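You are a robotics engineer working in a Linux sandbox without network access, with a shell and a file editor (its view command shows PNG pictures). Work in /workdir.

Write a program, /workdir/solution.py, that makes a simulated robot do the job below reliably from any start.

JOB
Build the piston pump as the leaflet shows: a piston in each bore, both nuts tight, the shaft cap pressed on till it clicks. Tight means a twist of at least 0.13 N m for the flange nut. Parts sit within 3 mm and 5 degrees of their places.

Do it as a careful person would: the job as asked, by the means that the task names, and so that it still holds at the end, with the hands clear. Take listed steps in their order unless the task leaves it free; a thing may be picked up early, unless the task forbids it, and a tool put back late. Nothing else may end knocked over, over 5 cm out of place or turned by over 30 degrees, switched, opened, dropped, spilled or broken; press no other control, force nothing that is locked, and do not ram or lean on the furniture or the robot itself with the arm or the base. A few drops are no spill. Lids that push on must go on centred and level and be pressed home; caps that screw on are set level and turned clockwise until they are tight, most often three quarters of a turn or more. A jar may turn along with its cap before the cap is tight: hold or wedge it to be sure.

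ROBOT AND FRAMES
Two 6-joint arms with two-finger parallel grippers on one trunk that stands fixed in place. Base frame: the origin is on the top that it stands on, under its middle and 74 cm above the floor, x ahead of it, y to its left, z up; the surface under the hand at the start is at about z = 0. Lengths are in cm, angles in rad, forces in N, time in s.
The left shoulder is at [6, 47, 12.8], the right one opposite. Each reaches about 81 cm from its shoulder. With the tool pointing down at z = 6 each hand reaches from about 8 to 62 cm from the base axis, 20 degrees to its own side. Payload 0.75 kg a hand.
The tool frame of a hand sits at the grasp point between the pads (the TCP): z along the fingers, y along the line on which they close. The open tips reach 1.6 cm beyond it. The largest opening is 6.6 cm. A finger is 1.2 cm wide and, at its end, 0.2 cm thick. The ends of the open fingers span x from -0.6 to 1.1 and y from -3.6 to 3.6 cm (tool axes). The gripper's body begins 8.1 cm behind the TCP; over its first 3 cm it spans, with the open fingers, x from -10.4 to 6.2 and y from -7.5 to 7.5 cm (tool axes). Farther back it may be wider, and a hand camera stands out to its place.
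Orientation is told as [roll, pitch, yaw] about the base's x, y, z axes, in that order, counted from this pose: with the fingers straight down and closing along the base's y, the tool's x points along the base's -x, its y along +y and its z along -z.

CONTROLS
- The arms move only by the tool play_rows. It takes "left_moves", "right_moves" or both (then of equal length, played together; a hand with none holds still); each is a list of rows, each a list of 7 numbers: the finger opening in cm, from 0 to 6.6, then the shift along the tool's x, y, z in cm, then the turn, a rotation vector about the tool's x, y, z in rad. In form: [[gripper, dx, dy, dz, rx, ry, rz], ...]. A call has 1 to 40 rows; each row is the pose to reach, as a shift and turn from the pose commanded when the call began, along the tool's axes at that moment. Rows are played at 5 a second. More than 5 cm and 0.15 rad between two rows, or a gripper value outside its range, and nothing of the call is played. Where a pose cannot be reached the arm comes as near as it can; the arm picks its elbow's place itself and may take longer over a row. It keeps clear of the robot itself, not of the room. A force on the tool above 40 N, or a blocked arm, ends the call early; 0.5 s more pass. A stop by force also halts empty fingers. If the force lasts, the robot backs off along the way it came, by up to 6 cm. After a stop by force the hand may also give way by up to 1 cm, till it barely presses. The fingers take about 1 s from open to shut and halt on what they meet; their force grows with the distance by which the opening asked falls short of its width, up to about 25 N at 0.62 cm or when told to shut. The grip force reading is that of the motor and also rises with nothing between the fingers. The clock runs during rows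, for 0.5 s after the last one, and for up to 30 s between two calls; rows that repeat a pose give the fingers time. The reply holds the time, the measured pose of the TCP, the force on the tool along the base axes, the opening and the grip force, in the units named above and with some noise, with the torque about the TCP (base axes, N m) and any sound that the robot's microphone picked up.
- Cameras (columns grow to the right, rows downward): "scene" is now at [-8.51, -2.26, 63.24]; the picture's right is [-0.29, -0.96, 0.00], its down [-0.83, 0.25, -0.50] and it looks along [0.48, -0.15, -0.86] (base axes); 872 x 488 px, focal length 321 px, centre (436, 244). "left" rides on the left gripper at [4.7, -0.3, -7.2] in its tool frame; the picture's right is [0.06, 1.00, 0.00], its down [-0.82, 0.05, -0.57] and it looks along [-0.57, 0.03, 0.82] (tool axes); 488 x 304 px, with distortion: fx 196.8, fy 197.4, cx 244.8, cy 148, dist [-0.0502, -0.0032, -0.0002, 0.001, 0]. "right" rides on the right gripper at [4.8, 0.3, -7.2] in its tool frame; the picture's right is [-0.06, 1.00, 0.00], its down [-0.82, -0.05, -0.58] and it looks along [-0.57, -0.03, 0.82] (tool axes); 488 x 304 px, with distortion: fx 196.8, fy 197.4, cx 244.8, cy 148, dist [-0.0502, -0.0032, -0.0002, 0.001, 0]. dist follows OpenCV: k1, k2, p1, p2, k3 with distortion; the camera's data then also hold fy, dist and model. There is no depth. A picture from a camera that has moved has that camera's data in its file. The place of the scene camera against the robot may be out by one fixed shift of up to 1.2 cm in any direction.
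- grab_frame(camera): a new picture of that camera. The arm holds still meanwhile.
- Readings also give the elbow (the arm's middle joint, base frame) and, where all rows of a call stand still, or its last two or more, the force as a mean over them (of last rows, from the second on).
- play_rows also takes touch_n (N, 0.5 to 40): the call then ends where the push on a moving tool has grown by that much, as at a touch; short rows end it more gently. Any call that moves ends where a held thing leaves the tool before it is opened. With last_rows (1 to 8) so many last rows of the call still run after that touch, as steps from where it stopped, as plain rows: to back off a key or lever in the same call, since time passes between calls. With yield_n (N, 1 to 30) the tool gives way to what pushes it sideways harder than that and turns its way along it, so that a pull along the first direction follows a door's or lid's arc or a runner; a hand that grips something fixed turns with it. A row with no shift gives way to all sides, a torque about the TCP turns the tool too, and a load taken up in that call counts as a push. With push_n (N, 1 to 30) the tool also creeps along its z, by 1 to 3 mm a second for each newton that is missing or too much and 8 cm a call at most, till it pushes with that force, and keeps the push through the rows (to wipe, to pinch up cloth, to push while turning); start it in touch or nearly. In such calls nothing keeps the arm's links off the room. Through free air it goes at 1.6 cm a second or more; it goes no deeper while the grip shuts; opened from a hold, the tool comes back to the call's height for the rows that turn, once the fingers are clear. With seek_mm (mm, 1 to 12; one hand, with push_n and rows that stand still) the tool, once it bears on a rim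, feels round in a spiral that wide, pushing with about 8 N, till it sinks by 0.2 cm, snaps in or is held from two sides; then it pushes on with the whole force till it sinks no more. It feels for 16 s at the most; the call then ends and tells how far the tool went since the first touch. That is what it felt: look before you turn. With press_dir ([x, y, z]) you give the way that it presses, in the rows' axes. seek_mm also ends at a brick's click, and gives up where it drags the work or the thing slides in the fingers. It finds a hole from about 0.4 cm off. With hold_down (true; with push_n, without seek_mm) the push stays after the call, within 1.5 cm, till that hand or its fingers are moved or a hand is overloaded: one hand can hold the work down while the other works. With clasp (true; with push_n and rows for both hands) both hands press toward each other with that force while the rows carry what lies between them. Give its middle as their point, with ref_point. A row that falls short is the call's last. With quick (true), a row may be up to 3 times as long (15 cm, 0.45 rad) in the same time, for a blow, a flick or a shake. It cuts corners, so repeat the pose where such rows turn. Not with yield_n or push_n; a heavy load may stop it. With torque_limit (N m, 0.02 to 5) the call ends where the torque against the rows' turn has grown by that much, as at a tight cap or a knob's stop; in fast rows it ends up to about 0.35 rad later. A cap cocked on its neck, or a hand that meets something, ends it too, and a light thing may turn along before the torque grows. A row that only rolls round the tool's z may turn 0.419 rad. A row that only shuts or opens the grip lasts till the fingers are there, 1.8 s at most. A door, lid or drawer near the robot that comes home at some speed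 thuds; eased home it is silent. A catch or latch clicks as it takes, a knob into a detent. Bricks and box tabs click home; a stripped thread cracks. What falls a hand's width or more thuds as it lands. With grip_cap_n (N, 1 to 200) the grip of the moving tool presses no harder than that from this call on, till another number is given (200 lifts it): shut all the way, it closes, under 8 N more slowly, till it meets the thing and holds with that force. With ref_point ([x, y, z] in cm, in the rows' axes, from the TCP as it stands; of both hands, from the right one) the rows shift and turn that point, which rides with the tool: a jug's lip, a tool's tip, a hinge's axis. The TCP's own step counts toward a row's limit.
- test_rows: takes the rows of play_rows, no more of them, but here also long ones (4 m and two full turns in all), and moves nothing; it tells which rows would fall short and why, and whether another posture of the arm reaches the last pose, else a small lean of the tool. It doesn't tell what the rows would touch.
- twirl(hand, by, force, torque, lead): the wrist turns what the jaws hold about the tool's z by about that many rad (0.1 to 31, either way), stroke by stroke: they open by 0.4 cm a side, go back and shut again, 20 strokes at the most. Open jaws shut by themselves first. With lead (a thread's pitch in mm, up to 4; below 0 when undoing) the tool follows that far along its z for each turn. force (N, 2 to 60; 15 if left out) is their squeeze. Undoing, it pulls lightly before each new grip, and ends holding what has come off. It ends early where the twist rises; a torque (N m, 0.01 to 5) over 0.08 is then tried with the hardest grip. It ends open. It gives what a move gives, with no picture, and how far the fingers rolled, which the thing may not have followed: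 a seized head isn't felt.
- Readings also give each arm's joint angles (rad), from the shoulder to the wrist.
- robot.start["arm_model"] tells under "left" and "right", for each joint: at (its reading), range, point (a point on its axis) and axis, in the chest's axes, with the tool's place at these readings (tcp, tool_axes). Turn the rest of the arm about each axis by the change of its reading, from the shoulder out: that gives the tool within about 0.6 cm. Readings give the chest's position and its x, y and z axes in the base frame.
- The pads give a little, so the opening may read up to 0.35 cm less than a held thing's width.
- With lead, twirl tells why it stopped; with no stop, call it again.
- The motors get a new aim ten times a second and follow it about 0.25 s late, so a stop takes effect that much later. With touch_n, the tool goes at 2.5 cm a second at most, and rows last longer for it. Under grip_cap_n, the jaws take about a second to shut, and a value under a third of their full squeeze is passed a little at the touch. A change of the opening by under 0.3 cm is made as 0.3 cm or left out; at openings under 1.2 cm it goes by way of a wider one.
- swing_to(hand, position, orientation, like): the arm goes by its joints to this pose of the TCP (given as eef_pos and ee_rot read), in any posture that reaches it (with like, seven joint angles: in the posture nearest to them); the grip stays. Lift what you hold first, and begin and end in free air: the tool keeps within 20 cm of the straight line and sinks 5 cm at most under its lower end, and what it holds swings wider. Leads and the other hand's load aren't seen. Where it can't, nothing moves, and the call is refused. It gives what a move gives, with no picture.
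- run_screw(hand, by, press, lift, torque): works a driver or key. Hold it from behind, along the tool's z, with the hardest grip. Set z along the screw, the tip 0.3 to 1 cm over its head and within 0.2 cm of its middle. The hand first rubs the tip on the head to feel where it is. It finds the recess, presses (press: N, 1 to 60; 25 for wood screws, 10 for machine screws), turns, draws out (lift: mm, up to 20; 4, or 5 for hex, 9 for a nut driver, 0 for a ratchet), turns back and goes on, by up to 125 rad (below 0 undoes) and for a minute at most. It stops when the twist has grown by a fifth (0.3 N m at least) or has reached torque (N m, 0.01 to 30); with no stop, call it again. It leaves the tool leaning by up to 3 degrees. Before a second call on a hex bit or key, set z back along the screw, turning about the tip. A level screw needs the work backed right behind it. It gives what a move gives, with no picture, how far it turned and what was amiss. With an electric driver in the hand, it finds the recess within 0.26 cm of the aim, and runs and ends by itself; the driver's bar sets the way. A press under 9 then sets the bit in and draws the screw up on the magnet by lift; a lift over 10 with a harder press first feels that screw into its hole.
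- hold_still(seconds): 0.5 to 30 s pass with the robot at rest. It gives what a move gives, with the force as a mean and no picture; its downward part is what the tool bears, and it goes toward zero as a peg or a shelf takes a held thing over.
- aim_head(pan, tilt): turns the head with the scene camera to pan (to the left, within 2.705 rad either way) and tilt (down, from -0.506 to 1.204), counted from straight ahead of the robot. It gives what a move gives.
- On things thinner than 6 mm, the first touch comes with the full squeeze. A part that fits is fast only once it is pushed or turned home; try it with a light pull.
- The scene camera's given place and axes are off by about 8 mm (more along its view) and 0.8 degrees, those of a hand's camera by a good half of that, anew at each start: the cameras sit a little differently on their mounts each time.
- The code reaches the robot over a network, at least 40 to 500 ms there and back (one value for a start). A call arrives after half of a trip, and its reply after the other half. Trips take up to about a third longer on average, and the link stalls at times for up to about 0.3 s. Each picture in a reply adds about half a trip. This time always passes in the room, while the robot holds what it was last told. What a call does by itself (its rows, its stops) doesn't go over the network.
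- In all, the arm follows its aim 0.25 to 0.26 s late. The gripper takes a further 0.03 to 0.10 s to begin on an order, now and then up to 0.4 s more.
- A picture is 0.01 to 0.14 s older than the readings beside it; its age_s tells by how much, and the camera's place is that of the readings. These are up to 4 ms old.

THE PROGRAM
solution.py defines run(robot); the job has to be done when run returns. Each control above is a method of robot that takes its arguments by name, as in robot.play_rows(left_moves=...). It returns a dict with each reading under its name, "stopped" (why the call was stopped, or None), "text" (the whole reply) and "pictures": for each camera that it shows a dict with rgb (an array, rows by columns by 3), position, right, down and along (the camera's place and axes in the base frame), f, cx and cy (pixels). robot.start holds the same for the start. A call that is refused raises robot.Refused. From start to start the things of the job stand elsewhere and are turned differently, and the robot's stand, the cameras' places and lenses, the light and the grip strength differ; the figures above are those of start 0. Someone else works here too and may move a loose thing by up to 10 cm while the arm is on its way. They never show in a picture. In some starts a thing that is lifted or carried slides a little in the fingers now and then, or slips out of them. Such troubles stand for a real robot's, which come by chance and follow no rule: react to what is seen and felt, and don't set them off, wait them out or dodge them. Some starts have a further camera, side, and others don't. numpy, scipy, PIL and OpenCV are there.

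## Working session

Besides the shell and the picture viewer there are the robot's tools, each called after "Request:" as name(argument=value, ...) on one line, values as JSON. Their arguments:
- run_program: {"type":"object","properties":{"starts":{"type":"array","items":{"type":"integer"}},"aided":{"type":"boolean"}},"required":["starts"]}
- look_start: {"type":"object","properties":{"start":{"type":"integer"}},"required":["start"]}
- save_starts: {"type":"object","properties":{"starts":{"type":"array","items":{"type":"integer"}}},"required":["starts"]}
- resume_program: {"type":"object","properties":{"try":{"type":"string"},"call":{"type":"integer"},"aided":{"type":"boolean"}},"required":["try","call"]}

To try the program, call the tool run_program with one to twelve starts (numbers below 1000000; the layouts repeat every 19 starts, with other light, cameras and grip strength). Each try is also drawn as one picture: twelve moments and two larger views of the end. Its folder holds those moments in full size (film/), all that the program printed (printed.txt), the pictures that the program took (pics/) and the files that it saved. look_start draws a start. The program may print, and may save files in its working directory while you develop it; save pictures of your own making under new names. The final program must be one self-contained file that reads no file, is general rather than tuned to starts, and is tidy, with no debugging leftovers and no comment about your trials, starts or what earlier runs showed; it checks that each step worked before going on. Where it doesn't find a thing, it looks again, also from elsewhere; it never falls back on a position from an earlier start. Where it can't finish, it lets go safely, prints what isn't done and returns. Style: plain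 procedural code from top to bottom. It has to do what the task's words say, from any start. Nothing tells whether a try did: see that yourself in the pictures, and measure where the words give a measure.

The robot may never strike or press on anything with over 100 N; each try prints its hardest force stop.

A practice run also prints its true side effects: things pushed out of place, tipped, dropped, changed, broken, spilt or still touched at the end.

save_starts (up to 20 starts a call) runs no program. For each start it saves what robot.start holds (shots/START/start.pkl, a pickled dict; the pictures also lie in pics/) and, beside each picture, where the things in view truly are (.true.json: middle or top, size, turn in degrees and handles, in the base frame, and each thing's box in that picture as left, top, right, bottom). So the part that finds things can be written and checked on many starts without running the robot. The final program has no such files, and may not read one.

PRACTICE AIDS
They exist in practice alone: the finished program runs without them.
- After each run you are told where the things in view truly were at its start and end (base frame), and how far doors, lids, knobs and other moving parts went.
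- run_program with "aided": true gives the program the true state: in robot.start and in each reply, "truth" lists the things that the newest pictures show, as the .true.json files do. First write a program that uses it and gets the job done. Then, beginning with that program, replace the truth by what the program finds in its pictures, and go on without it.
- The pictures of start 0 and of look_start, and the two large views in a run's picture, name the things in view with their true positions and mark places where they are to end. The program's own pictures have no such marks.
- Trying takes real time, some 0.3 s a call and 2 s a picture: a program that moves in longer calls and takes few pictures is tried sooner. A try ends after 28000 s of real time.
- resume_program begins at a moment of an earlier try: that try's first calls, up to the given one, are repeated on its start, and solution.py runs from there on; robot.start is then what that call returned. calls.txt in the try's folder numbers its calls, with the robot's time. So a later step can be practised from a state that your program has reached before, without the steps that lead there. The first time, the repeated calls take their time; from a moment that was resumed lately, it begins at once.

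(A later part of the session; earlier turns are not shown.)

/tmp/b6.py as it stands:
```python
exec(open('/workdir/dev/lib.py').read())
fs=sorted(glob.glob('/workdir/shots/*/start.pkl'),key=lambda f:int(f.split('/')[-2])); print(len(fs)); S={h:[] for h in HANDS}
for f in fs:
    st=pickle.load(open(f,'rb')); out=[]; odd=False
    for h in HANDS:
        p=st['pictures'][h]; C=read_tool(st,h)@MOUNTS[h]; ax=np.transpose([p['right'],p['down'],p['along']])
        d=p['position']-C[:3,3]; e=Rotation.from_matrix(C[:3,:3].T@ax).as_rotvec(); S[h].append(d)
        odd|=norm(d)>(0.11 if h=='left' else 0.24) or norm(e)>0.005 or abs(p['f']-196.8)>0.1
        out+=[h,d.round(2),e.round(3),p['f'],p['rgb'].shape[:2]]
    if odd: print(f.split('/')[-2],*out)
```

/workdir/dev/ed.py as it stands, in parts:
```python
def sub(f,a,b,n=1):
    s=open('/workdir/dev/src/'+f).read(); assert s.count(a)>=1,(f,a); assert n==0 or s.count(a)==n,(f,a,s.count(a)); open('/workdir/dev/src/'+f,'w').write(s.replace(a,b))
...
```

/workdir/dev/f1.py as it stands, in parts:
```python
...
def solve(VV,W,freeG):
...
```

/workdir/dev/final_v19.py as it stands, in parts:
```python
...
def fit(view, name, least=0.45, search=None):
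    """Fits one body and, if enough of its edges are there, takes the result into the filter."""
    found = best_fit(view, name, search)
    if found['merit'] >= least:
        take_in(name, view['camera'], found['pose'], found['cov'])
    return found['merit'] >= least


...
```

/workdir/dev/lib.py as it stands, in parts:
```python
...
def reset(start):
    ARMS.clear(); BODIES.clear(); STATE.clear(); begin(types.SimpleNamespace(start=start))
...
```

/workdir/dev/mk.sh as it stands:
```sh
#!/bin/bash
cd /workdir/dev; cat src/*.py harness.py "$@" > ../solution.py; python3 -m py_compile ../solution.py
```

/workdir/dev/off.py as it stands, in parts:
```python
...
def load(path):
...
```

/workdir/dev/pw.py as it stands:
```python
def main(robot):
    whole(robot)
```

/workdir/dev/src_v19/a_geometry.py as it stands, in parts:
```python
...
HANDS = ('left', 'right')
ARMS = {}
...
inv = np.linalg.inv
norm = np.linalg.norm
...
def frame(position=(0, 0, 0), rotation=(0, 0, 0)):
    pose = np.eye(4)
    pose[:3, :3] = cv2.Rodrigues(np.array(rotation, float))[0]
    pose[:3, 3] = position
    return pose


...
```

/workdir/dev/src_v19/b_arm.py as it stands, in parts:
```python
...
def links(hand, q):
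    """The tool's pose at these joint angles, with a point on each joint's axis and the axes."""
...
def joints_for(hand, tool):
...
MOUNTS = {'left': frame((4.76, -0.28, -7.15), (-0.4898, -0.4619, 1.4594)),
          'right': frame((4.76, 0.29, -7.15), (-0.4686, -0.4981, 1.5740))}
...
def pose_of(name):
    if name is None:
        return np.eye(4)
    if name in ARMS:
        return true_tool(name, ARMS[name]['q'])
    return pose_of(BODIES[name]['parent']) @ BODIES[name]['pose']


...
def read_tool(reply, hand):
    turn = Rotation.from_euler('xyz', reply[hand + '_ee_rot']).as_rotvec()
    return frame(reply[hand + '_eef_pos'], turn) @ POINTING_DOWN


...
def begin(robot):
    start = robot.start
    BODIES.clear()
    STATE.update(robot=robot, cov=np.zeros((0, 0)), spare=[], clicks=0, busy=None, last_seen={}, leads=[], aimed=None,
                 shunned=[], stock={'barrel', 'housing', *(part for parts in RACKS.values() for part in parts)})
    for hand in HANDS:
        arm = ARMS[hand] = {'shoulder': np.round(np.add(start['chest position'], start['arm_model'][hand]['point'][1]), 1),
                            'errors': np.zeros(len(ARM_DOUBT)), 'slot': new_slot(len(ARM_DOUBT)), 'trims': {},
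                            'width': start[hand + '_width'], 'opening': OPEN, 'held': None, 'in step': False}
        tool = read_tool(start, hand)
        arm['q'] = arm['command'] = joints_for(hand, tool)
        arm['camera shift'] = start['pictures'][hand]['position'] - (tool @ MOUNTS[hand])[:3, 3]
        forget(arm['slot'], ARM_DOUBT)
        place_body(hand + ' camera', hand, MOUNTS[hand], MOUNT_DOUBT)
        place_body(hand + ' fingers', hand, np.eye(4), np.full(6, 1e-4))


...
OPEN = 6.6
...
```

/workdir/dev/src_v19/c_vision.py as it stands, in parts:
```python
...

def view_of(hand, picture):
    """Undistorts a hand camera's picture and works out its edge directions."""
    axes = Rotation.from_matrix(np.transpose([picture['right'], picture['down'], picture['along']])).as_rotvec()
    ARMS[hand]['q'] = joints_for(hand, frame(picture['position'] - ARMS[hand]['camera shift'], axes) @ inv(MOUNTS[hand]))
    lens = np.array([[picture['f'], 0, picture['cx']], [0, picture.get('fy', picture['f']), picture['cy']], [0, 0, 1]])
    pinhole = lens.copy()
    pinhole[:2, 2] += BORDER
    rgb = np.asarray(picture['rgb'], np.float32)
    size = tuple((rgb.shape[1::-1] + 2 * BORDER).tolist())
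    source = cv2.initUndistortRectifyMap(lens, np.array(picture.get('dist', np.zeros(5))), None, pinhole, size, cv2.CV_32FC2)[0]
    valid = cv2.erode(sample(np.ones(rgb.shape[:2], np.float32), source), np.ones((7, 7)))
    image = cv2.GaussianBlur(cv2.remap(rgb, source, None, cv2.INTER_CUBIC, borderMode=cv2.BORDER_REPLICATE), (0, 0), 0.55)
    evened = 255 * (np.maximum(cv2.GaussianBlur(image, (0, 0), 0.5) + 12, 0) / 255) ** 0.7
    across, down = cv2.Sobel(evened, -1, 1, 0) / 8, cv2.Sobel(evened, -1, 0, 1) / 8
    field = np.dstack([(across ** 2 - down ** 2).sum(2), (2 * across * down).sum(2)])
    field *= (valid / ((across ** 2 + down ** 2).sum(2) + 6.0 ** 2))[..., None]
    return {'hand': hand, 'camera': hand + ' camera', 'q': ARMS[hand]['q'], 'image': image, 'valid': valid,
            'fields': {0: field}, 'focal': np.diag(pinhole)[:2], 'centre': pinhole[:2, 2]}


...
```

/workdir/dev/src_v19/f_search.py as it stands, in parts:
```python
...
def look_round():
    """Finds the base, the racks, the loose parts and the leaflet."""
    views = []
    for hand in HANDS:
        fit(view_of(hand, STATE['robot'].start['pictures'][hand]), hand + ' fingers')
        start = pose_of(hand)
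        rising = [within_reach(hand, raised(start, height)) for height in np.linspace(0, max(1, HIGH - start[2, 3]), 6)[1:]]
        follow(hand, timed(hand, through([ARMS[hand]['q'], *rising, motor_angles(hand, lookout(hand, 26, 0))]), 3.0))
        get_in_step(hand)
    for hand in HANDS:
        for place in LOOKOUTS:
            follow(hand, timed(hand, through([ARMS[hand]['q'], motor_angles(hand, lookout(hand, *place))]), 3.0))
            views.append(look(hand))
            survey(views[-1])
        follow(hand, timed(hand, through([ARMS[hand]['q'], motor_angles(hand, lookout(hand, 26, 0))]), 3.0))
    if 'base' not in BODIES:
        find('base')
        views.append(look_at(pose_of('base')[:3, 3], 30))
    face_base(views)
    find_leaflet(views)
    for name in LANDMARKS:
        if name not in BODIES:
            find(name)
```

```bash
cd /workdir/dev; cp final_v19.py ../solution.py; cat lib.py; cat harness.py; cat src/i_main.py; ls /workdir/runs | tail -40
```

```text
import glob,pickle,types,sys,time,json
exec(compile(''.join(open(f).read() for f in sorted(glob.glob('/workdir/dev/src/*.py'))),'src','exec'))
np.set_printoptions(precision=3,suppress=True,linewidth=220)
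def overlay(view,names,S=3,col=((255,0,255),(0,255,255),(0,255,0),(0,0,255),(255,255,0))):
    im=cv2.resize(np.clip(view['image'],0,255).astype(np.uint8),None,fx=S,fy=S,interpolation=cv2.INTER_CUBIC)[...,::-1].copy()
    for k,n in enumerate(names):
        e,_=visible_edges(view,n)
        for u in project(view,moved(inv(pose_of(view['camera']))@pose_of(n),e[:,:3])): cv2.circle(im,tuple(np.round(((u+.5)*S-.5)*16).astype(int).tolist()),int(5*S+2),col[k%len(col)],-1,cv2.LINE_AA,4)
    return im
def sheet(ims,cols,f):
    ims=ims+[0*ims[0]]*(-len(ims)%cols); cv2.imwrite(f,np.vstack([np.hstack(ims[k:k+cols]) for k in range(0,len(ims),cols)]))
def reset(start):
    ARMS.clear(); BODIES.clear(); STATE.clear(); begin(types.SimpleNamespace(start=start))
_S={}
def states(run):
    if run not in _S: _S.clear(); _S[run]=pickle.load(open('/workdir/runs/%s/states.pkl'%run,'rb'))
    return _S[run]
def st(run,n):
    hand,chain,blob,pic=states(run)[n]; a,b,s=pickle.loads(blob)
    for D,d in((ARMS,a),(BODIES,b),(STATE,s)): D.clear(); D.update(d)
    STATE.setdefault('leads',[]); return view_of(hand,pic)
def crop(view,im,name,size=300,S=3,z=None):
    p=moved(inv(pose_of(view['camera']))@pose_of(name),np.array([0,0,part_of(name).height/2 if z is None else z])); u=(project(view,p)*S).astype(int)
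    im=cv2.copyMakeBorder(im,size,size,size,size,0); u=np.clip(u,0,np.array(im.shape[1::-1])-2*size)+size
    return im[u[1]-size//2:u[1]+size//2,u[0]-size//2:u[0]+size//2].copy()
def label(im,t): cv2.putText(im,t,(3,14),0,0.45,(0,255,255),1); return im
def sup_overlay(view,name,pose,S=6,edges=None):
    e=visible_edges(view,name)[0] if edges is None else edges
    px,nm,_=linearised(view,e,pose); off,cl=nearest_edges(view,px,nm,1.5); w=cl*np.exp(-(off/0.9)**2)
    im=cv2.resize(np.clip(view['image']*1.25,0,255).astype(np.uint8),None,fx=S,fy=S,interpolation=cv2.INTER_CUBIC)[...,::-1].copy()
    for u,x in zip(px,w): cv2.circle(im,tuple(np.round(((u+.5)*S-.5)*16).astype(int).tolist()),30,(255*(1-x),255*x,255*(1-x)),-1,cv2.LINE_AA,4)
    return im
def ckload(run,tag):
    a,b,s=pickle.loads(pickle.load(open('/workdir/runs/%s/ck.pkl'%run,'rb'))[tag][1])
    for D,d in((ARMS,a),(BODIES,b),(STATE,s)): D.clear(); D.update(d)


# ---- dev harness
import pickle as _pk, time as _time, traceback as _tb, types as _ty
np.set_printoptions(precision=2,suppress=True,linewidth=220)
_LOG=[]; _OFFSET=[0]; _OUT=[]; _V=[1]; _VIEW=[]; _CK={}; _EV=[]
def _N(): return len(_LOG)-1+_OFFSET[0]
def _p(*a): _OUT.append(' '.join(str(x) for x in a))
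def _ev(*a): _p('!!',*a); _EV.append('%d '%_N()+' '.join(str(x) for x in a))
def _wrap(robot):
    w=_ty.SimpleNamespace(start=robot.start,Refused=robot.Refused); _LOG.append(('start',{},robot.start))
    def mk(n):
        def f(**kw):
            _flush()
            try: r=getattr(robot,n)(**kw)
            except robot.Refused as e:
                _LOG.append((n,kw,str(e))); _ev('REFUSED',n,e); raise
            _LOG.append((n,kw,r)); STATE['reply']=r if 't' in r else STATE.get('reply')
            if r.get('stopped'): (_p if 'torque' in r['stopped'] else _ev)('STOPPED',_N(),r['stopped'][:90])
            for l in r.get('text','').split('\n'):
                if n!='test_rows' and any(k in l for k in ('ound','heard','short','could not','click')): _ev('TEXT',l[:100])
            return r
        return f
    for n in('play_rows','test_rows','grab_frame','twirl','swing_to','hold_still','aim_head'): setattr(w,n,mk(n))
    return w
def _dump(): return _pk.dumps((ARMS,BODIES,{k:v for k,v in STATE.items() if k not in('robot','views','reply')}))
def _t(): return (STATE.get('reply') or {}).get('t')
def ck(tag):
    _CK[tag]=(_N(),_dump()); _p('== checkpoint',tag,'call',_N(),'t',_t(),'cpu %.0f'%_time.process_time())
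def restore(robot,blob):
    a,b,s=_pk.loads(blob); ARMS.update(a); BODIES.update(b); STATE.update(s); STATE['robot']=robot
    for k,v in dict(clicks=0,leads=[],aimed=None,shunned=[],last_seen={},stock={n for n in BODIES if BODIES[n]['parent'] in RACKS}).items(): STATE.setdefault(k,v)
    for h,a in ARMS.items():
        a.setdefault('in step',True)
        q=joints_for(h,read_tool(robot.start,h))
        if np.abs(q-a['q']).max()>0.012: _ev('DESYNC',h,q-a['q']); a['command']=a['command']+q-a['q']; a['q']=q; a['in step']=False
def _step(k,label,action):
    def w(*args):
        _p('STEP',k,label); STATE['label']=label
        try: action(*args)
        except Exception as e: _ev('FAIL',label,repr(e),[(f.name,f.lineno) for f in _tb.extract_tb(e.__traceback__) if f.name[0]!='_' and f.name not in('f','run','main','w')][-5:]); ck('fail'); raise
        ck('s%d'%k)
    return w
STEPS[:]=[(s[0],_step(k,s[0],s[1]),*s[2:]) for k,s in enumerate(STEPS)]
def steps(first=0,last=99):
    for label,action,*args in STEPS[first:last+1]: action(*args)
whole=run
def run(robot):
    try: main(_wrap(robot)); _ev('END OK')
    except Exception as e: _ev('EXC',STATE.get('label'),repr(e),[(f.name,f.lineno) for f in _tb.extract_tb(e.__traceback__) if f.name[0]!='_' and f.name not in('f','run','main','w')][-5:])
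    finally:
        _flush(); ck('end'); _pk.dump(_LOG,open('log.pkl','wb')); _pk.dump(_CK,open('ck.pkl','wb')); open('trace.txt','w').write('\n'.join(_OUT)+'\n')
        print('\n'.join(e[:230] for e in _EV[-7:]))
def _debug():
    g=globals()
    def hook(name,after=None,before=None):
        fn=g[name]
        def w(*a,**k):
            pre=before(*a,**k) if before else None
            r=fn(*a,**k)
            if after: after(r,pre,*a,**k)
            return r
        g[name]=w
    def rad(hand,goal,pt): return (about_z(bearing_from(hand,goal[:3,3])).T@-miss(hand,goal,pt)*10).round(1)
    def bf(f,p0,view,name,search=None):
        if 'pose' in f: _p('    fit %-12s %.2f/%.2f'%(name,f['merit'],f['share']),twist(inv(p0)@f['pose']))
        if _VIEW and _VIEW[0] is view: _VIEW[2].append(name)
    hook('best_fit',bf,lambda view,name,search=None:relative(name,view['camera'])[0])
    hook('dive',lambda r,_,hand,goal,pt,*a,**k:_p('    dive',_N(),rad(hand,goal,pt),'rot',(twist(goal@inv(pose_of(hand)))[3:]*1e3).round(0),'n',ARMS[hand]['trim']['dives'],'trim',(ARMS[hand]['trim']['angles']*1e3).round(0)))
    def lk(v,_,hand): _VIEW[:]=[v,_N(),[]]; _p('  look',_N(),hand)
    hook('look',lk)
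    hook('set_grip',lambda r,_,hand,o:_p('  grip',_N(),o,'-> width',r[hand+'_width'],'force',r[hand+'_grasp_force']))
    hook('travel',lambda r,_,hand,tool:_p('  travel',_N(),hand,tool[:3,3],'miss',miss(hand,tool,TIP),'t',_t()))
    hook('lower',lambda r,_,hand,goal,s=0:_p('    lower',_N(),pose_of(hand)[:3,3],'lag',rad(hand,goal,TIP),r[hand+'_force']))
    hook('push_down',lambda r,_,hand,goal,pt,o:_p('  pushed',_N(),'left %.2f'%r,rad(hand,goal,pt)))
    hook('take',None,lambda name,hand,grip:_p('TAKE',name,hand,'tilt %.2f'%np.arccos(-grip[2,2]),pose_of(name)[:3,3]))
    hook('put',lambda r,_,name,seat:_p('  rests',name,twist(off_seat(name,seat))),lambda name,seat:_p('PUT',name,seat.carrier,twist(seat.pose)))
    hook('check_hold',lambda r,_,name,*a:_p('  hold',r,twist(POINTING_DOWN@BODIES[name]['pose'])))
    hook('retainer_tilt',lambda r,_,name:_p('    tilt %.3f'%r))
    hook('press',lambda r,_,*a:_p('  pressed',r),lambda seats,b:_p('PRESS',list(seats)))
    hook('find_on_seat',lambda r,_,view,name,seat,*a:_p('  onseat',name,r,twist(off_seat(name,seat)) if r else ''))
    hook('evidence',lambda r,_,view:_p('    fit ev %.0f'%r))
    hook('look_at',None,lambda point,height,turn=0:_p('  LOOK AT',point,height,turn))
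    hook('slide',lambda r,_,hand,goal,s=0:_p('    slide',_N(),pose_of(hand)[:3,3]))
    hook('check_nut',lambda r,_,hand,name:_p('  nut',twist(BODIES[name]['pose'])))
    hook('recover',None,lambda name:(_ev('MISHAP',name,[f.name for f in _tb.extract_tb(__import__('sys').exc_info()[2]) if f.name not in('w','f')][-3:],pose_of(name)[:3,3] if name in BODIES else ''),ck('mishap%d'%_N())))
    hook('look_round',lambda *a:(_p('  SURVEY',[(n,twist(pose_of(n))[[0,1,5]]) for n in (*LANDMARKS,'leaflet') if n in BODIES]),ck('survey')))
    hook('lose',None,lambda name:_p('    fit LOSE',name))
    hook('find',lambda r,_,name,*a:_ev('FOUND',name,BODIES[name]['parent'],twist(pose_of(name))))
    hook('hand_over',None,lambda name,seat:_p('HAND OVER',name))
    hook('tighten',lambda r,_,*a:_p('  TIGHT',r))
    def sd(r,_,hand,cmds,openings=(),**o):
        import sys
        if sys._getframe(2).f_code.co_name in('run_nut','is_tight'): _p('    S',_N(),pose_of(hand)[:3,3],'q6 %.3f'%ARMS[hand]['q'][5],((ARMS[hand]['command']-ARMS[hand]['q'])*1000).round().astype(int),r[hand+'_wrist_torque'][2],r[hand+'_force'],r[hand+'_width'],r['t'])
    hook('send',sd)
def _flush():
    if _V and _VIEW:
        view,n,names=_VIEW; _VIEW.clear(); S=2
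        im=cv2.resize(np.clip(view['image'],0,255).astype(np.uint8),None,fx=S,fy=S,interpolation=cv2.INTER_CUBIC)[...,::-1].copy()
        col=((255,0,255),(0,255,255),(0,255,0),(0,0,255),(255,255,0))
        for k,nm in enumerate(dict.fromkeys(names)):
            if nm not in BODIES: continue
            e,_=visible_edges(view,nm)
            for u in project(view,moved(inv(pose_of(view['camera']))@pose_of(nm),e[:,:3])): cv2.circle(im,tuple(np.round(((u+.5)*S-.5)*16).astype(int).tolist()),12,col[k%5],-1,cv2.LINE_AA,4)
        cv2.imwrite('o%03d.jpg'%n,im,[1,88])
_debug()


# ---------------------------------------------------------------- the job

def nearer_stud():
    """The side of the base whose stud is nearer to the nuts."""
    return 1 if 'nut 1' not in BODIES or relative('nut 1', 'base')[0][0, 3] > 0 else -1


def fit_nuts():
    side = nearer_stud()
    fit_nut('nut 1', side)
    fit_nut('nut 2', -side)


STEPS = [
    ('valve plate', install, 'valve plate', Seat('base', upright(z=4.0), 1.6)),
    ('barrel', install, 'barrel', Seat('base', upright(z=4.6), 1.0)),
    ('collar', install, 'collar', Seat('barrel', upright(z=4.0), 1.0)),
    ('retainer', install, 'retainer', Seat('barrel', upright(z=4.9), 0.5)),
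    *[(f'piston in bore {numbers[0] + 1}', fit_pistons, numbers) for numbers in ((0, 3), (5,), (1,), (4,), (6,), (2,))],
    ('shaft', press_in, {'shaft': Seat('barrel', upright(z=1.0), 4.4, 0.1)}),
    ('thrust plate', install, 'thrust plate', Seat('barrel', upright(z=5.85), 5.95)),
    ('bearing', press_in, {'bearing': Seat('barrel', upright(z=6.4), 5.4, 4.3)}),
    ('housing', install, 'housing', Seat('base', upright(z=4.0), 7.0)),
    ('nuts', fit_nuts),
    ('cap', press_in, {'cap': Seat('barrel', upright(z=10.25), 1.55, 0.25)}, 1),
]


def clear_hands():
    """Sets down what is still held and takes both hands away from the work."""
    for arm in ARMS.values():
        if arm['held']:
            recover(arm['held'])
    if STATE['busy']:
        park(STATE['busy'])


def run(robot):
    begin(robot)
    done = 0
    try:
        look_round()
        for _, action, *arguments in STEPS:
            action(*arguments)
            done += 1
        print('The pump is built.')
    except Exception as trouble:
        print(f'Stopped by {trouble!r}. Not done:', ', '.join(step[0] for step in STEPS[done:]))
    try:
        clear_hands()
    except Exception as trouble:
        print(f'The hands could not be cleared: {trouble!r}')
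080_start131
081_start121
082_start121
083_start124
084_start140
084_start141
084_start142
084_start143
084_start144
084_start145
084_start146
084_start147
084_start148
084_start149
084_start150
084_start151
085_start140
085_start143
085_start145
085_start151
085_start4
085_start6
086_start152
086_start153
086_start154
086_start155
086_start156
086_start157
086_start158
086_start159
086_start160
086_start161
086_start162
086_start163
087_start158
087_start177
087_start196
087_start215
087_start234
087_start253
```

```bash
cd /workdir/dev; cat > /tmp/b7.py <<'E'
exec(open('/workdir/dev/lib.py').read())
import os
if not os.path.exists('/tmp/pairs.pkl'):
    P={}
    for r in sorted(glob.glob('/workdir/runs/087_*')+glob.glob('/workdir/runs/085_*')+glob.glob('/workdir/runs/084_*')):
        L=pickle.load(open(r+'/log.pkl','rb')); last=L[0][2]; D={h:[] for h in HANDS}
        def add(h,p):
            D[h].append((read_tool(last,h),np.array(p['position']),np.transpose([p['right'],p['down'],p['along']])))
        for h in HANDS: add(h,last['pictures'][h])
        for n,kw,rep in L[1:]:
            if not isinstance(rep,dict): continue
            if n=='grab_frame': add(kw['camera'],rep['pictures'][kw['camera']])
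            else: last=rep
        P[r.split('/')[-1]]=D; del L
    pickle.dump(P,open('/tmp/pairs.pkl','wb'))
P=pickle.load(open('/tmp/pairs.pkl','rb'))
for w0 in (1,30,1000):
  print('start weight',w0)
  for r,D in P.items():
    out=[]
    for h in HANDS:
        S=0.005*np.eye(6,7); E=[]; C=[]
        for k,(T,pos,ax) in enumerate(D[h]):
            terms=np.c_[np.eye(3),ax]; d=pos-(T@MOUNTS[h])[:3,3]
            if k==0: d0=d
            S+=(w0 if k==0 else 1)*terms.T@np.c_[terms,d]; x=np.linalg.solve(S[:,:6],S[:,6])
            E.append(terms@x-d0); C.append(d-terms@x)
        E=np.array(E); C=np.array(C)
        out+=[h[0],len(E),'new-old mean',E.mean(0).round(3),'max %.3f'%norm(E,axis=1).max(),'creep max %.2f'%norm(C,axis=1).max()]
    if w0==1 or r[:3]=='084': print(r,*out)
E
time python3 /tmp/b7.py
```

```text
start weight 1
084_start140 l 79 new-old mean [-0.008 -0.002  0.008] max 0.042 creep max 0.09 r 108 new-old mean [-0.018  0.018 -0.017] max 0.073 creep max 0.13
084_start141 l 120 new-old mean [-0.033  0.008 -0.019] max 0.089 creep max 0.13 r 56 new-old mean [ 0.008  0.01  -0.006] max 0.108 creep max 0.10
084_start142 l 86 new-old mean [ 0.007 -0.015 -0.001] max 0.074 creep max 0.12 r 94 new-old mean [0.024 0.024 0.001] max 0.099 creep max 0.15
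084_start143 l 155 new-old mean [-0.014  0.005 -0.001] max 0.039 creep max 0.11 r 32 new-old mean [-0.004 -0.01   0.038] max 0.055 creep max 0.06
084_start144 l 78 new-old mean [-0.005 -0.038  0.002] max 0.079 creep max 0.07 r 89 new-old mean [-0.009  0.006  0.03 ] max 0.054 creep max 0.10
084_start145 l 80 new-old mean [-0.014  0.013 -0.002] max 0.057 creep max 0.08 r 90 new-old mean [-0.016  0.02  -0.001] max 0.070 creep max 0.15
084_start146 l 62 new-old mean [-0.007 -0.034 -0.   ] max 0.056 creep max 0.11 r 116 new-old mean [ 0.004  0.019 -0.001] max 0.064 creep max 0.13
084_start147 l 81 new-old mean [-0.046 -0.023  0.002] max 0.079 creep max 0.22 r 90 new-old mean [-0.006  0.017 -0.028] max 0.071 creep max 0.11
084_start148 l 55 new-old mean [-0.008 -0.026 -0.009] max 0.052 creep max 0.14 r 117 new-old mean [-0.015  0.007 -0.026] max 0.075 creep max 0.19
084_start149 l 51 new-old mean [ 0.007 -0.026  0.001] max 0.067 creep max 0.13 r 120 new-old mean [-0.023  0.031 -0.007] max 0.078 creep max 0.16
084_start150 l 63 new-old mean [-0.018 -0.022  0.007] max 0.047 creep max 0.07 r 124 new-old mean [-0.085  0.155  0.032] max 0.329 creep max 0.11
084_start151 l 86 new-old mean [-0.002 -0.009 -0.022] max 0.052 creep max 0.08 r 94 new-old mean [-0.02   0.033 -0.008] max 0.064 creep max 0.10
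085_start140 l 67 new-old mean [-0.015  0.003  0.012] max 0.059 creep max 0.10 r 55 new-old mean [-0.02   0.017 -0.01 ] max 0.093 creep max 0.14
085_start143 l 35 new-old mean [-0.024  0.005 -0.002] max 0.048 creep max 0.12 r 21 new-old mean [ 0.003 -0.013  0.039] max 0.057 creep max 0.10
085_start145 l 30 new-old mean [-0.01   0.016 -0.008] max 0.058 creep max 0.06 r 36 new-old mean [-0.022  0.01  -0.005] max 0.054 creep max 0.07
085_start151 l 50 new-old mean [-0.003  0.003 -0.031] max 0.075 creep max 0.11 r 13 new-old mean [-0.015  0.029 -0.   ] max 0.073 creep max 0.05
085_start4 l 21 new-old mean [-0.002 -0.014 -0.02 ] max 0.062 creep max 0.07 r 33 new-old mean [-0.022  0.005 -0.017] max 0.067 creep max 0.06
085_start6 l 19 new-old mean [ 0.007  0.011 -0.027] max 0.071 creep max 0.14 r 50 new-old mean [-0.004  0.02   0.006] max 0.055 creep max 0.09
087_start158 l 415 new-old mean [-0.055 -0.536  0.296] max 1.248 creep max 0.16 r 171 new-old mean [-0.016 -0.012  0.016] max 0.067 creep max 0.11
087_start177 l 89 new-old mean [-0.009 -0.022 -0.007] max 0.079 creep max 0.19 r 167 new-old mean [ 0.001  0.005 -0.005] max 0.071 creep max 0.22
087_start196 l 71 new-old mean [ 0.002 -0.018  0.002] max 0.062 creep max 0.17 r 163 new-old mean [ 0.001  0.039 -0.002] max 0.089 creep max 0.31
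087_start215 l 101 new-old mean [0.015 0.009 0.002] max 0.046 creep max 0.24 r 154 new-old mean [-0.015  0.013  0.003] max 0.084 creep max 0.12
087_start234 l 92 new-old mean [-0.017 -0.019  0.013] max 0.075 creep max 0.43 r 156 new-old mean [-0.009 -0.004 -0.029] max 0.056 creep max 0.18
087_start253 l 104 new-old mean [0.002 0.017 0.035] max 0.051 creep max 0.11 r 187 new-old mean [ 0.126 -0.133 -0.049] max 0.368 creep max 0.20
start weight 30
084_start140 l 79 new-old mean [-0.009 -0.003  0.006] max 0.043 creep max 0.09 r 108 new-old mean [-0.017  0.018 -0.01 ] max 0.079 creep max 0.14
084_start141 l 120 new-old mean [-0.033  0.009 -0.012] max 0.087 creep max 0.13 r 56 new-old mean [ 0.009  0.011 -0.003] max 0.101 creep max 0.11
084_start142 l 86 new-old mean [ 0.009 -0.014 -0.001] max 0.073 creep max 0.14 r 94 new-old mean [0.024 0.025 0.   ] max 0.098 creep max 0.15
084_start143 l 155 new-old mean [-0.013  0.004 -0.001] max 0.039 creep max 0.11 r 32 new-old mean [-0.006 -0.004  0.014] max 0.032 creep max 0.08
084_start144 l 78 new-old mean [-0.006 -0.038  0.006] max 0.083 creep max 0.07 r 89 new-old mean [-0.009  0.007  0.017] max 0.049 creep max 0.12
084_start145 l 80 new-old mean [-0.014  0.013 -0.002] max 0.057 creep max 0.08 r 90 new-old mean [-0.015  0.019 -0.   ] max 0.072 creep max 0.15
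084_start146 l 62 new-old mean [-0.006 -0.033  0.003] max 0.058 creep max 0.12 r 116 new-old mean [ 0.003  0.019 -0.   ] max 0.067 creep max 0.13
084_start147 l 81 new-old mean [-0.047 -0.019  0.007] max 0.078 creep max 0.23 r 90 new-old mean [-0.004  0.018 -0.016] max 0.066 creep max 0.13
084_start148 l 55 new-old mean [-0.007 -0.025 -0.001] max 0.055 creep max 0.15 r 117 new-old mean [-0.014  0.007 -0.016] max 0.072 creep max 0.19
084_start149 l 51 new-old mean [ 0.007 -0.026  0.003] max 0.067 creep max 0.14 r 120 new-old mean [-0.022  0.03  -0.003] max 0.081 creep max 0.16
084_start150 l 63 new-old mean [-0.019 -0.022  0.006] max 0.051 creep max 0.07 r 124 new-old mean [-0.087  0.156  0.028] max 0.324 creep max 0.11
084_start151 l 86 new-old mean [-0.001 -0.009 -0.012] max 0.049 creep max 0.09 r 94 new-old mean [-0.02   0.033 -0.004] max 0.065 creep max 0.10
start weight 1000
084_start140 l 79 new-old mean [-0.009 -0.004  0.003] max 0.043 creep max 0.09 r 108 new-old mean [-0.016  0.017  0.001] max 0.079 creep max 0.15
084_start141 l 120 new-old mean [-0.032  0.009 -0.   ] max 0.087 creep max 0.13 r 56 new-old mean [ 0.01  0.01 -0.  ] max 0.101 creep max 0.11
084_start142 l 86 new-old mean [ 0.009 -0.013  0.002] max 0.073 creep max 0.14 r 94 new-old mean [0.024 0.025 0.001] max 0.098 creep max 0.15
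084_start143 l 155 new-old mean [-0.012  0.003 -0.   ] max 0.041 creep max 0.11 r 32 new-old mean [-0.007 -0.001  0.001] max 0.032 creep max 0.08
084_start144 l 78 new-old mean [-0.006 -0.037  0.009] max 0.083 creep max 0.07 r 89 new-old mean [-0.01   0.007  0.003] max 0.049 creep max 0.13
084_start145 l 80 new-old mean [-0.014  0.013 -0.001] max 0.057 creep max 0.08 r 90 new-old mean [-0.014  0.019  0.001] max 0.072 creep max 0.16
084_start146 l 62 new-old mean [-0.006 -0.032  0.008] max 0.058 creep max 0.12 r 116 new-old mean [0.003 0.019 0.001] max 0.068 creep max 0.13
084_start147 l 81 new-old mean [-0.046 -0.017  0.012] max 0.079 creep max 0.23 r 90 new-old mean [-0.004  0.019 -0.002] max 0.066 creep max 0.14
084_start148 l 55 new-old mean [-0.006 -0.023  0.006] max 0.055 creep max 0.16 r 117 new-old mean [-0.013  0.006 -0.001] max 0.072 creep max 0.19
084_start149 l 51 new-old mean [ 0.008 -0.026  0.005] max 0.067 creep max 0.14 r 120 new-old mean [-0.022  0.029  0.001] max 0.081 creep max 0.15
084_start150 l 63 new-old mean [-0.019 -0.022  0.007] max 0.051 creep max 0.07 r 124 new-old mean [-0.088  0.157  0.021] max 0.322 creep max 0.10
084_start151 l 86 new-old mean [-0.    -0.009 -0.   ] max 0.049 creep max 0.11 r 94 new-old mean [-0.02   0.032  0.002] max 0.065 creep max 0.11
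real	0m6.209s
user	0m1.774s
sys	0m1.775s
```

```bash
cd /workdir/dev; cat > /tmp/b8.py <<'E'
exec(open('/workdir/dev/lib.py').read())
for r in sorted(glob.glob('/workdir/runs/087_*')+glob.glob('/workdir/runs/084_*')):
    L=pickle.load(open(r+'/log.pkl','rb')); last=L[0][2]
    d0={h:last['pictures'][h]['position']-(read_tool(last,h)@MOUNTS[h])[:3,3] for h in HANDS}
    pend=None; k=0
    for n,kw,rep in L[1:]:
        if not isinstance(rep,dict): continue
        if n=='grab_frame': pend=(kw['camera'],rep['pictures'][kw['camera']],last)
        else:
            if pend:
                h,p,prev=pend; mv=kw.get(h+'_moves')
                if n=='play_rows' and (mv is None or np.abs(np.array(mv)[:,1:]).max()<1e-6) and k<5:
                    k+=1
                    f=lambda x:(p['position']-(read_tool(x,h)@MOUNTS[h])[:3,3]-d0[h]).round(3)
                    print(r.split('/')[-1],h,'before',f(prev),'after',f(rep),np.round(rep[h+'_ee_rot'],2),'other' if mv is None else 'still')
            pend=None; last=rep
    del L
E
python3 /tmp/b8.py | head -70
```

```text
084_start140 left before [-0.019 -0.025  0.014] after [-0.052 -0.027  0.028] [-0.01 -0.36 -1.12] still
084_start140 right before [-0.005  0.054 -0.018] after [-0.276  0.139 -0.025] [-0.03 -0.01  1.13] still
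084_start140 right before [-0.012 -0.004 -0.026] after [-0.016  0.01  -0.007] [-0.03  0.01  1.28] still
084_start140 right before [-0.057  0.01  -0.014] after [-0.035  0.002 -0.014] [-0.01  0.01  0.97] still
084_start140 left before [0.02  0.014 0.043] after [0.013 0.049 0.06 ] [-0.02 -0.29 -1.11] still
084_start141 left before [0.002 0.009 0.024] after [ 0.252  0.257 -0.042] [-0.03 -0.04 -0.63] still
084_start141 left before [-0.009  0.029  0.002] after [ 0.013  0.041 -0.008] [ 0.01 -0.02 -1.21] still
084_start141 right before [ 0.007  0.019 -0.001] after [ 0.007  0.019 -0.011] [ 0.03 -0.12  1.1 ] still
084_start141 left before [-0.062  0.01  -0.017] after [-0.054  0.003  0.083] [ 0.01 -0.01 -1.17] still
084_start141 left before [-0.02  -0.026 -0.019] after [-0.027 -0.024  0.002] [-0.01 -0.02 -1.06] still
084_start142 left before [ 0.034 -0.018 -0.003] after [-0.195 -0.121 -0.015] [ 0.04 -0.18 -1.06] still
084_start142 right before [0.025 0.057 0.019] after [0.01  0.027 0.053] [-0.    0.01  1.25] still
084_start142 right before [ 0.013  0.046 -0.012] after [-0.002  0.003  0.036] [-0.01  0.04  1.26] still
084_start142 left before [-0.006  0.012  0.015] after [-0.124 -0.149  0.362] [ 0.08 -0.51 -1.08] still
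084_start142 left before [-0.017  0.012 -0.004] after [-0.     0.017  0.261] [ 0.06 -0.29 -1.21] still
084_start143 left before [-0.016  0.006  0.027] after [0.266 0.239 0.02 ] [ 0.02 -0.06 -0.7 ] still
084_start143 right before [ 0.001 -0.017  0.047] after [ 0.001 -0.013  0.041] [-0.   -0.24  1.  ] still
084_start143 right before [-0.016 -0.037  0.074] after [-0.009 -0.04   0.054] [ 0.01 -0.1   1.1 ] still
084_start143 left before [-0.028  0.001 -0.001] after [-0.028  0.021  0.279] [ 0.06 -0.03 -1.3 ] still
084_start143 left before [-0.04   0.011  0.008] after [-0.056  0.014  0.028] [ 0.05 -0.04 -1.14] still
084_start144 left before [ 0.012 -0.011 -0.016] after [ 0.232  0.144 -0.024] [ 0.06 -0.15 -0.84] still
084_start144 right before [0.    0.016 0.021] after [0.01  0.016 0.021] [ 0.08 -0.01  1.03] still
084_start144 right before [-0.011 -0.004  0.017] after [-0.011  0.006  0.047] [0.1  0.01 1.04] still
084_start144 left before [-0.023 -0.048  0.008] after [-0.024 -0.047  0.116] [ 0.07 -0.26 -1.49] still
084_start144 left before [-0.008 -0.04   0.019] after [-0.002 -0.061  0.041] [ 0.08 -0.39 -1.36] still
084_start145 left before [-0.038  0.02  -0.018] after [ 0.009  0.048 -0.018] [-0.   -0.13 -0.96] still
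084_start145 right before [0.006 0.002 0.03 ] after [0.006 0.005 0.08 ] [-0.01  0.01  0.95] still
084_start145 right before [-0.024  0.028  0.016] after [-0.005  0.04   0.034] [-0.    0.05  0.95] still
084_start145 left before [0.01  0.025 0.014] after [0.008 0.046 0.028] [ 0.   -0.28 -0.82] still
084_start145 left before [-0.02   0.006 -0.031] after [-0.02   0.006  0.009] [-0.   -0.25 -1.12] still
084_start146 left before [-0.013 -0.015  0.002] after [ 0.076 -0.005 -0.01 ] [ 0.04 -0.13 -1.15] still
084_start146 right before [0.006 0.014 0.009] after [-0.001  0.017  0.164] [ 0.07 -0.01  1.19] still
084_start146 right before [-0.029  0.001  0.011] after [-0.054 -0.01   0.025] [0.07 0.04 0.91] still
084_start146 left before [-0.012 -0.04   0.05 ] after [ 0.025 -0.049  0.124] [ 0.04 -0.26 -1.16] still
084_start146 left before [-0.004  0.    -0.001] after [ 0.029 -0.073  0.006] [ 0.04 -0.26 -1.3 ] still
084_start147 left before [-0.065 -0.002 -0.008] after [-0.035  0.018 -0.018] [-0.01 -0.14 -0.66] still
084_start147 right before [ 0.001 -0.004 -0.016] after [-0.009  0.006 -0.026] [-0.    0.05  1.23] still
084_start147 right before [ 0.013  0.015 -0.021] after [ 0.014  0.017 -0.011] [-0.02  0.08  0.92] still
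084_start147 left before [-0.049 -0.024  0.006] after [-0.069 -0.015  0.013] [-0.02 -0.3  -1.1 ] still
084_start147 left before [-0.036 -0.022  0.015] after [-0.046 -0.012  0.035] [-0.05 -0.28 -1.09] still
084_start148 left before [ 0.003 -0.007  0.038] after [0.295 0.137 0.01 ] [-0.03 -0.14 -0.9 ] still
084_start148 right before [-0.025 -0.007 -0.016] after [-0.009 -0.015 -0.036] [ 0.   -0.    1.03] still
084_start148 right before [-0.004  0.002 -0.007] after [-0.329  0.199 -0.017] [-0.02  0.02  1.16] still
084_start148 left before [ 0.004 -0.027 -0.032] after [ 0.022 -0.056  0.396] [-0.04 -0.28 -1.33] still
084_start148 left before [ 0.007 -0.044 -0.006] after [-0.008  0.009  0.198] [-0.02 -0.28 -1.04] still
084_start149 left before [0.01  0.015 0.009] after [-0.027  0.031 -0.003] [-0.01 -0.17 -0.95] still
084_start149 right before [-0.014  0.032  0.044] after [-0.004  0.006  0.034] [0.04 0.   1.05] still
084_start149 right before [0.002 0.022 0.005] after [-0.015 -0.029  0.098] [0.05 0.04 0.89] still
084_start149 left before [ 0.019 -0.004 -0.009] after [-0.017 -0.011 -0.019] [-0.01 -0.32 -1.4 ] still
084_start149 left before [-0.005 -0.009  0.007] after [ 0.015 -0.019  0.037] [-0.02 -0.3  -1.08] still
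084_start150 left before [-0.012 -0.032 -0.009] after [0.235 0.074 0.024] [ 0.02 -0.13 -1.05] still
084_start150 right before [-0.099  0.146  0.015] after [-0.131  0.136  0.08 ] [0.04 0.   1.2 ] still
084_start150 right before [-0.102  0.156  0.029] after [-0.072  0.156  0.039] [0.05 0.04 1.06] still
084_start150 left before [-0.032 -0.024  0.009] after [ 0.069 -0.027  0.44 ] [ 0.01 -0.25 -1.48] still
084_start150 left before [-0.015 -0.009  0.014] after [-0.01  -0.03   0.086] [ 0.02 -0.23 -1.18] still
084_start151 right before [-0.018  0.038  0.006] after [ 0.305 -0.029 -0.012] [-0.06 -0.    1.53] still
084_start151 left before [-0.011 -0.023 -0.011] after [-0.017  0.024  0.062] [-0.01  0.01 -1.15] still
084_start151 left before [ 0.003  0.015 -0.003] after [ 0.008 -0.021  0.058] [-0.    0.04 -1.2 ] still
084_start151 right before [-0.022  0.031 -0.033] after [0.005 0.026 0.015] [-0.06 -0.03  1.21] still
084_start151 right before [-0.009  0.015  0.013] after [-0.015  0.024  0.034] [-0.07 -0.25  1.52] still
087_start158 right before [-0.033 -0.001 -0.014] after [-0.053 -0.011 -0.034] [-0.07 -0.05  0.72] still
087_start158 right before [-0.039 -0.035  0.008] after [-0.03  -0.038  0.012] [-0.08 -0.18  0.74] still
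087_start158 left before [-0.221 -0.383 -0.058] after [-0.199 -0.46   0.113] [ 0.    0.04 -1.04] still
087_start158 right before [ 0.008 -0.012  0.032] after [-0.025  0.024  0.031] [-0.08 -0.14  0.87] still
087_start158 right before [-0.021 -0.008  0.013] after [0.053 0.014 0.126] [-0.09 -0.14  1.01] still
087_start177 right before [-0.005 -0.021 -0.029] after [-0.015 -0.021 -0.049] [-0.07 -0.04  0.72] still
087_start177 right before [-0.036  0.005 -0.008] after [ 0.233 -0.165 -0.01 ] [-0.08 -0.16  1.02] still
087_start177 left before [-0.017 -0.007 -0.018] after [ 0.034  0.015 -0.018] [-0.04 -0.99 -1.62] still
087_start177 right before [-0.011  0.008  0.01 ] after [ 0.003 -0.023  0.001] [-0.09 -0.29  1.04] still
087_start177 left before [-0.029  0.015 -0.042] after [0.009 0.027 0.029] [-0.   -0.65 -1.51] stillException ignored on flushing sys.stdout:
BrokenPipeError: [Errno 32] Broken pipe
```

```bash
cd /workdir/dev; cat > e50.py <<'E'
from ed import *
sub('src/b_arm.py','''                            'width': start[hand + '_width'], 'opening': OPEN, 'held': None, 'in step': False}
        tool = read_tool(start, hand)
        arm['q'] = arm['command'] = joints_for(hand, tool)
        arm['camera shift'] = start['pictures'][hand]['position'] - (tool @ MOUNTS[hand])[:3, 3]
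''','''                            'width': start[hand + '_width'], 'opening': OPEN, 'held': None, 'in step': False,
                            'shift equations': 0.005 * np.eye(6, 7)}
        arm['q'] = arm['command'] = joints_for(hand, read_tool(start, hand))
''')
sub('src/c_vision.py','''def view_of(hand, picture):
    """Undistorts a hand camera's picture and works out its edge directions."""
    axes = Rotation.from_matrix(np.transpose([picture['right'], picture['down'], picture['along']])).as_rotvec()
    ARMS[hand]['q'] = joints_for(hand, frame(picture['position'] - ARMS[hand]['camera shift'], axes) @ inv(MOUNTS[hand]))
''','''def note_posture(hand, picture):
    """Takes the arm's posture from its camera's stated place. That differs from the tool's readings by one shift in
    the room and one on the mount, which are fitted to all the pictures so far."""
    arm, axes = ARMS[hand], np.transpose([picture['right'], picture['down'], picture['along']])
    terms, equations = np.c_[np.eye(3), axes], arm['shift equations']
    equations += terms.T @ np.c_[terms, picture['position'] - (links(hand, arm['q'])[0] @ MOUNTS[hand])[:3, 3]]
    position = picture['position'] - terms @ np.linalg.solve(equations[:, :6], equations[:, 6])
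    arm['q'] = joints_for(hand, frame(position, Rotation.from_matrix(axes).as_rotvec()) @ inv(MOUNTS[hand]))


def view_of(hand, picture):
    """Undistorts a hand camera's picture and works out its edge directions."""
    note_posture(hand, picture)
''')
sub('src/f_search.py','''hand + ' fingers')
        start = pose_of(hand)
''','''hand + ' fingers')
    for hand in HANDS:
        start = pose_of(hand)
''')
E
cat ed.py; grep -n "view_of\|\['q'\] *=" src/*.py
```

```text
def sub(f,a,b,n=1):
    s=open('/workdir/dev/src/'+f).read(); assert s.count(a)>=1,(f,a); assert n==0 or s.count(a)==n,(f,a,s.count(a)); open('/workdir/dev/src/'+f,'w').write(s.replace(a,b))
def between(f,a,b,new):
    s=open('/workdir/dev/src/'+f).read(); i=s.index(a); j=s.index(b,i) if b else len(s); open('/workdir/dev/src/'+f,'w').write(s[:i]+new+s[j:])
src/b_arm.py:202:        arm['q'] = arm['command'] = joints_for(hand, tool)
src/c_vision.py:226:def view_of(hand, picture):
src/c_vision.py:229:    ARMS[hand]['q'] = joints_for(hand, frame(picture['position'] - ARMS[hand]['camera shift'], axes) @ inv(MOUNTS[hand]))
src/c_vision.py:247:    return view_of(hand, STATE['robot'].grab_frame(camera=hand)['pictures'][hand])
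src/f_search.py:305:        fit(view_of(hand, STATE['robot'].start['pictures'][hand]), hand + ' fingers')
```

```bash
cd /workdir/dev; sed -i "s#'src/#'#" e50.py; PYTHONPATH=. python3 e50.py && python3 und.py; grep -n "\['q'\]" src/d_find.py; diff <(cat src/*.py) final_v19.py; cat > /tmp/b9.py <<'E'
exec(open('/workdir/dev/lib.py').read())
for s in (17,117,3):
    st=pickle.load(open('/workdir/shots/%d/start.pkl'%s,'rb')); reset(st)
    for h in HANDS:
        q=ARMS[h]['q'].copy(); v=view_of(h,st['pictures'][h]); print(s,h,(ARMS[h]['q']-q)*1000,fit(v,h+' fingers'))
E
python3 /tmp/b9.py
```

```text
unused ['fit_pistons', 'run']
long []
17:    return true_tool(view['hand'], view['q']) @ BODIES[view['camera']]['pose']
444,446c444,447
<                             'width': start[hand + '_width'], 'opening': OPEN, 'held': None, 'in step': False,
<                             'shift equations': 0.005 * np.eye(6, 7)}
<         arm['q'] = arm['command'] = joints_for(hand, read_tool(start, hand))
---
>                             'width': start[hand + '_width'], 'opening': OPEN, 'held': None, 'in step': False}
>         tool = read_tool(start, hand)
>         arm['q'] = arm['command'] = joints_for(hand, tool)
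>         arm['camera shift'] = start['pictures'][hand]['position'] - (tool @ MOUNTS[hand])[:3, 3]
780,789d780
< def note_posture(hand, picture):
<     """Takes the arm's posture from its camera's stated place. That differs from the tool's readings by one shift in
<     the room and one on the mount, which are fitted to all the pictures so far."""
<     arm, axes = ARMS[hand], np.transpose([picture['right'], picture['down'], picture['along']])
<     terms, equations = np.c_[np.eye(3), axes], arm['shift equations']
<     equations += terms.T @ np.c_[terms, picture['position'] - (links(hand, arm['q'])[0] @ MOUNTS[hand])[:3, 3]]
<     position = picture['position'] - terms @ np.linalg.solve(equations[:, :6], equations[:, 6])
<     arm['q'] = joints_for(hand, frame(position, Rotation.from_matrix(axes).as_rotvec()) @ inv(MOUNTS[hand]))
< 
< 
792c783,784
<     note_posture(hand, picture)
---
>     axes = Rotation.from_matrix(np.transpose([picture['right'], picture['down'], picture['along']])).as_rotvec()
>     ARMS[hand]['q'] = joints_for(hand, frame(picture['position'] - ARMS[hand]['camera shift'], axes) @ inv(MOUNTS[hand]))
1665d1656
<     for hand in HANDS:
17 left [ 0.221 -0.328  0.318 -0.601 -0.824  0.398] True
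17 right [ 0.122 -2.052  3.63  -1.037 -2.502  1.818] True
117 left [-0.323  0.061 -0.143  0.943  0.238 -0.389] True
117 right [-0.051 -0.349  0.579  0.092 -0.709  0.244] True
3 left [-0.002  0.407 -0.33   0.056  0.928 -0.151] True
3 right [-0.283 -0.206  0.493  0.98  -0.252  0.703] True
```

```bash
cd /workdir/dev; python3 /tmp/b6.py; ./mk.sh pw.py; df -h /workdir | tail -1
```

```text
79
9 left [ 0.07 -0.09  0.03] [-0.     0.002  0.   ] 196.8 (304, 488) right [ 0.17 -0.13 -0.06] [-0.002  0.001  0.   ] 196.8 (304, 488)
17 left [ 0.07  0.04 -0.02] [-0.    -0.001 -0.   ] 196.8 (304, 488) right [ 0.32  0.02 -0.24] [-0.001 -0.001  0.002] 196.8 (304, 488)
79 left [-0.01 -0.04 -0.01] [-0.003  0.001 -0.   ] 196.8 (304, 488) right [-0.15 -0.18 -0.06] [-0.002  0.    -0.   ] 196.8 (304, 488)
80 left [ 0.05 -0.02 -0.03] [-0.002  0.001 -0.   ] 196.8 (304, 488) right [-0.1  -0.08 -0.27] [-0.001  0.002  0.001] 196.8 (304, 488)
86 left [ 0.04 -0.    0.01] [0.    0.002 0.   ] 196.8 (304, 488) right [ 0.11 -0.2  -0.09] [0.    0.001 0.002] 196.8 (304, 488)
88 left [ 0.12  0.03 -0.08] [-0.002  0.     0.   ] 196.8 (304, 488) right [ 0.16  0.05 -0.05] [-0.001 -0.001  0.001] 196.8 (304, 488)
111 left [-0.03 -0.   -0.01] [0.001 0.002 0.001] 196.8 (304, 488) right [-0.    0.04 -0.24] [-0.     0.002  0.   ] 196.8 (304, 488)
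117 left [0.02 0.01 0.01] [-0.     0.001  0.   ] 196.8 (304, 488) right [ 0.36  0.06 -0.37] [-0.  0.  0.] 196.8 (304, 488)
127 left [ 0.05 -0.01 -0.04] [-0.001 -0.     0.002] 196.8 (304, 488) right [ 0.24 -0.04 -0.1 ] [-0.002 -0.002  0.002] 196.8 (304, 488)
132 left [ 0.12  0.05 -0.18] [-0.001  0.001 -0.   ] 196.8 (304, 488) right [-0.01  0.13 -0.06] [ 0.    -0.001  0.   ] 196.8 (304, 488)
133 left [-0.11  0.01 -0.07] [ 0.001  0.    -0.   ] 196.8 (304, 488) right [-0.09  0.13 -0.06] [-0.    -0.001  0.001] 196.8 (304, 488)
/dev/vda        252G   10G   72G  13% /
```

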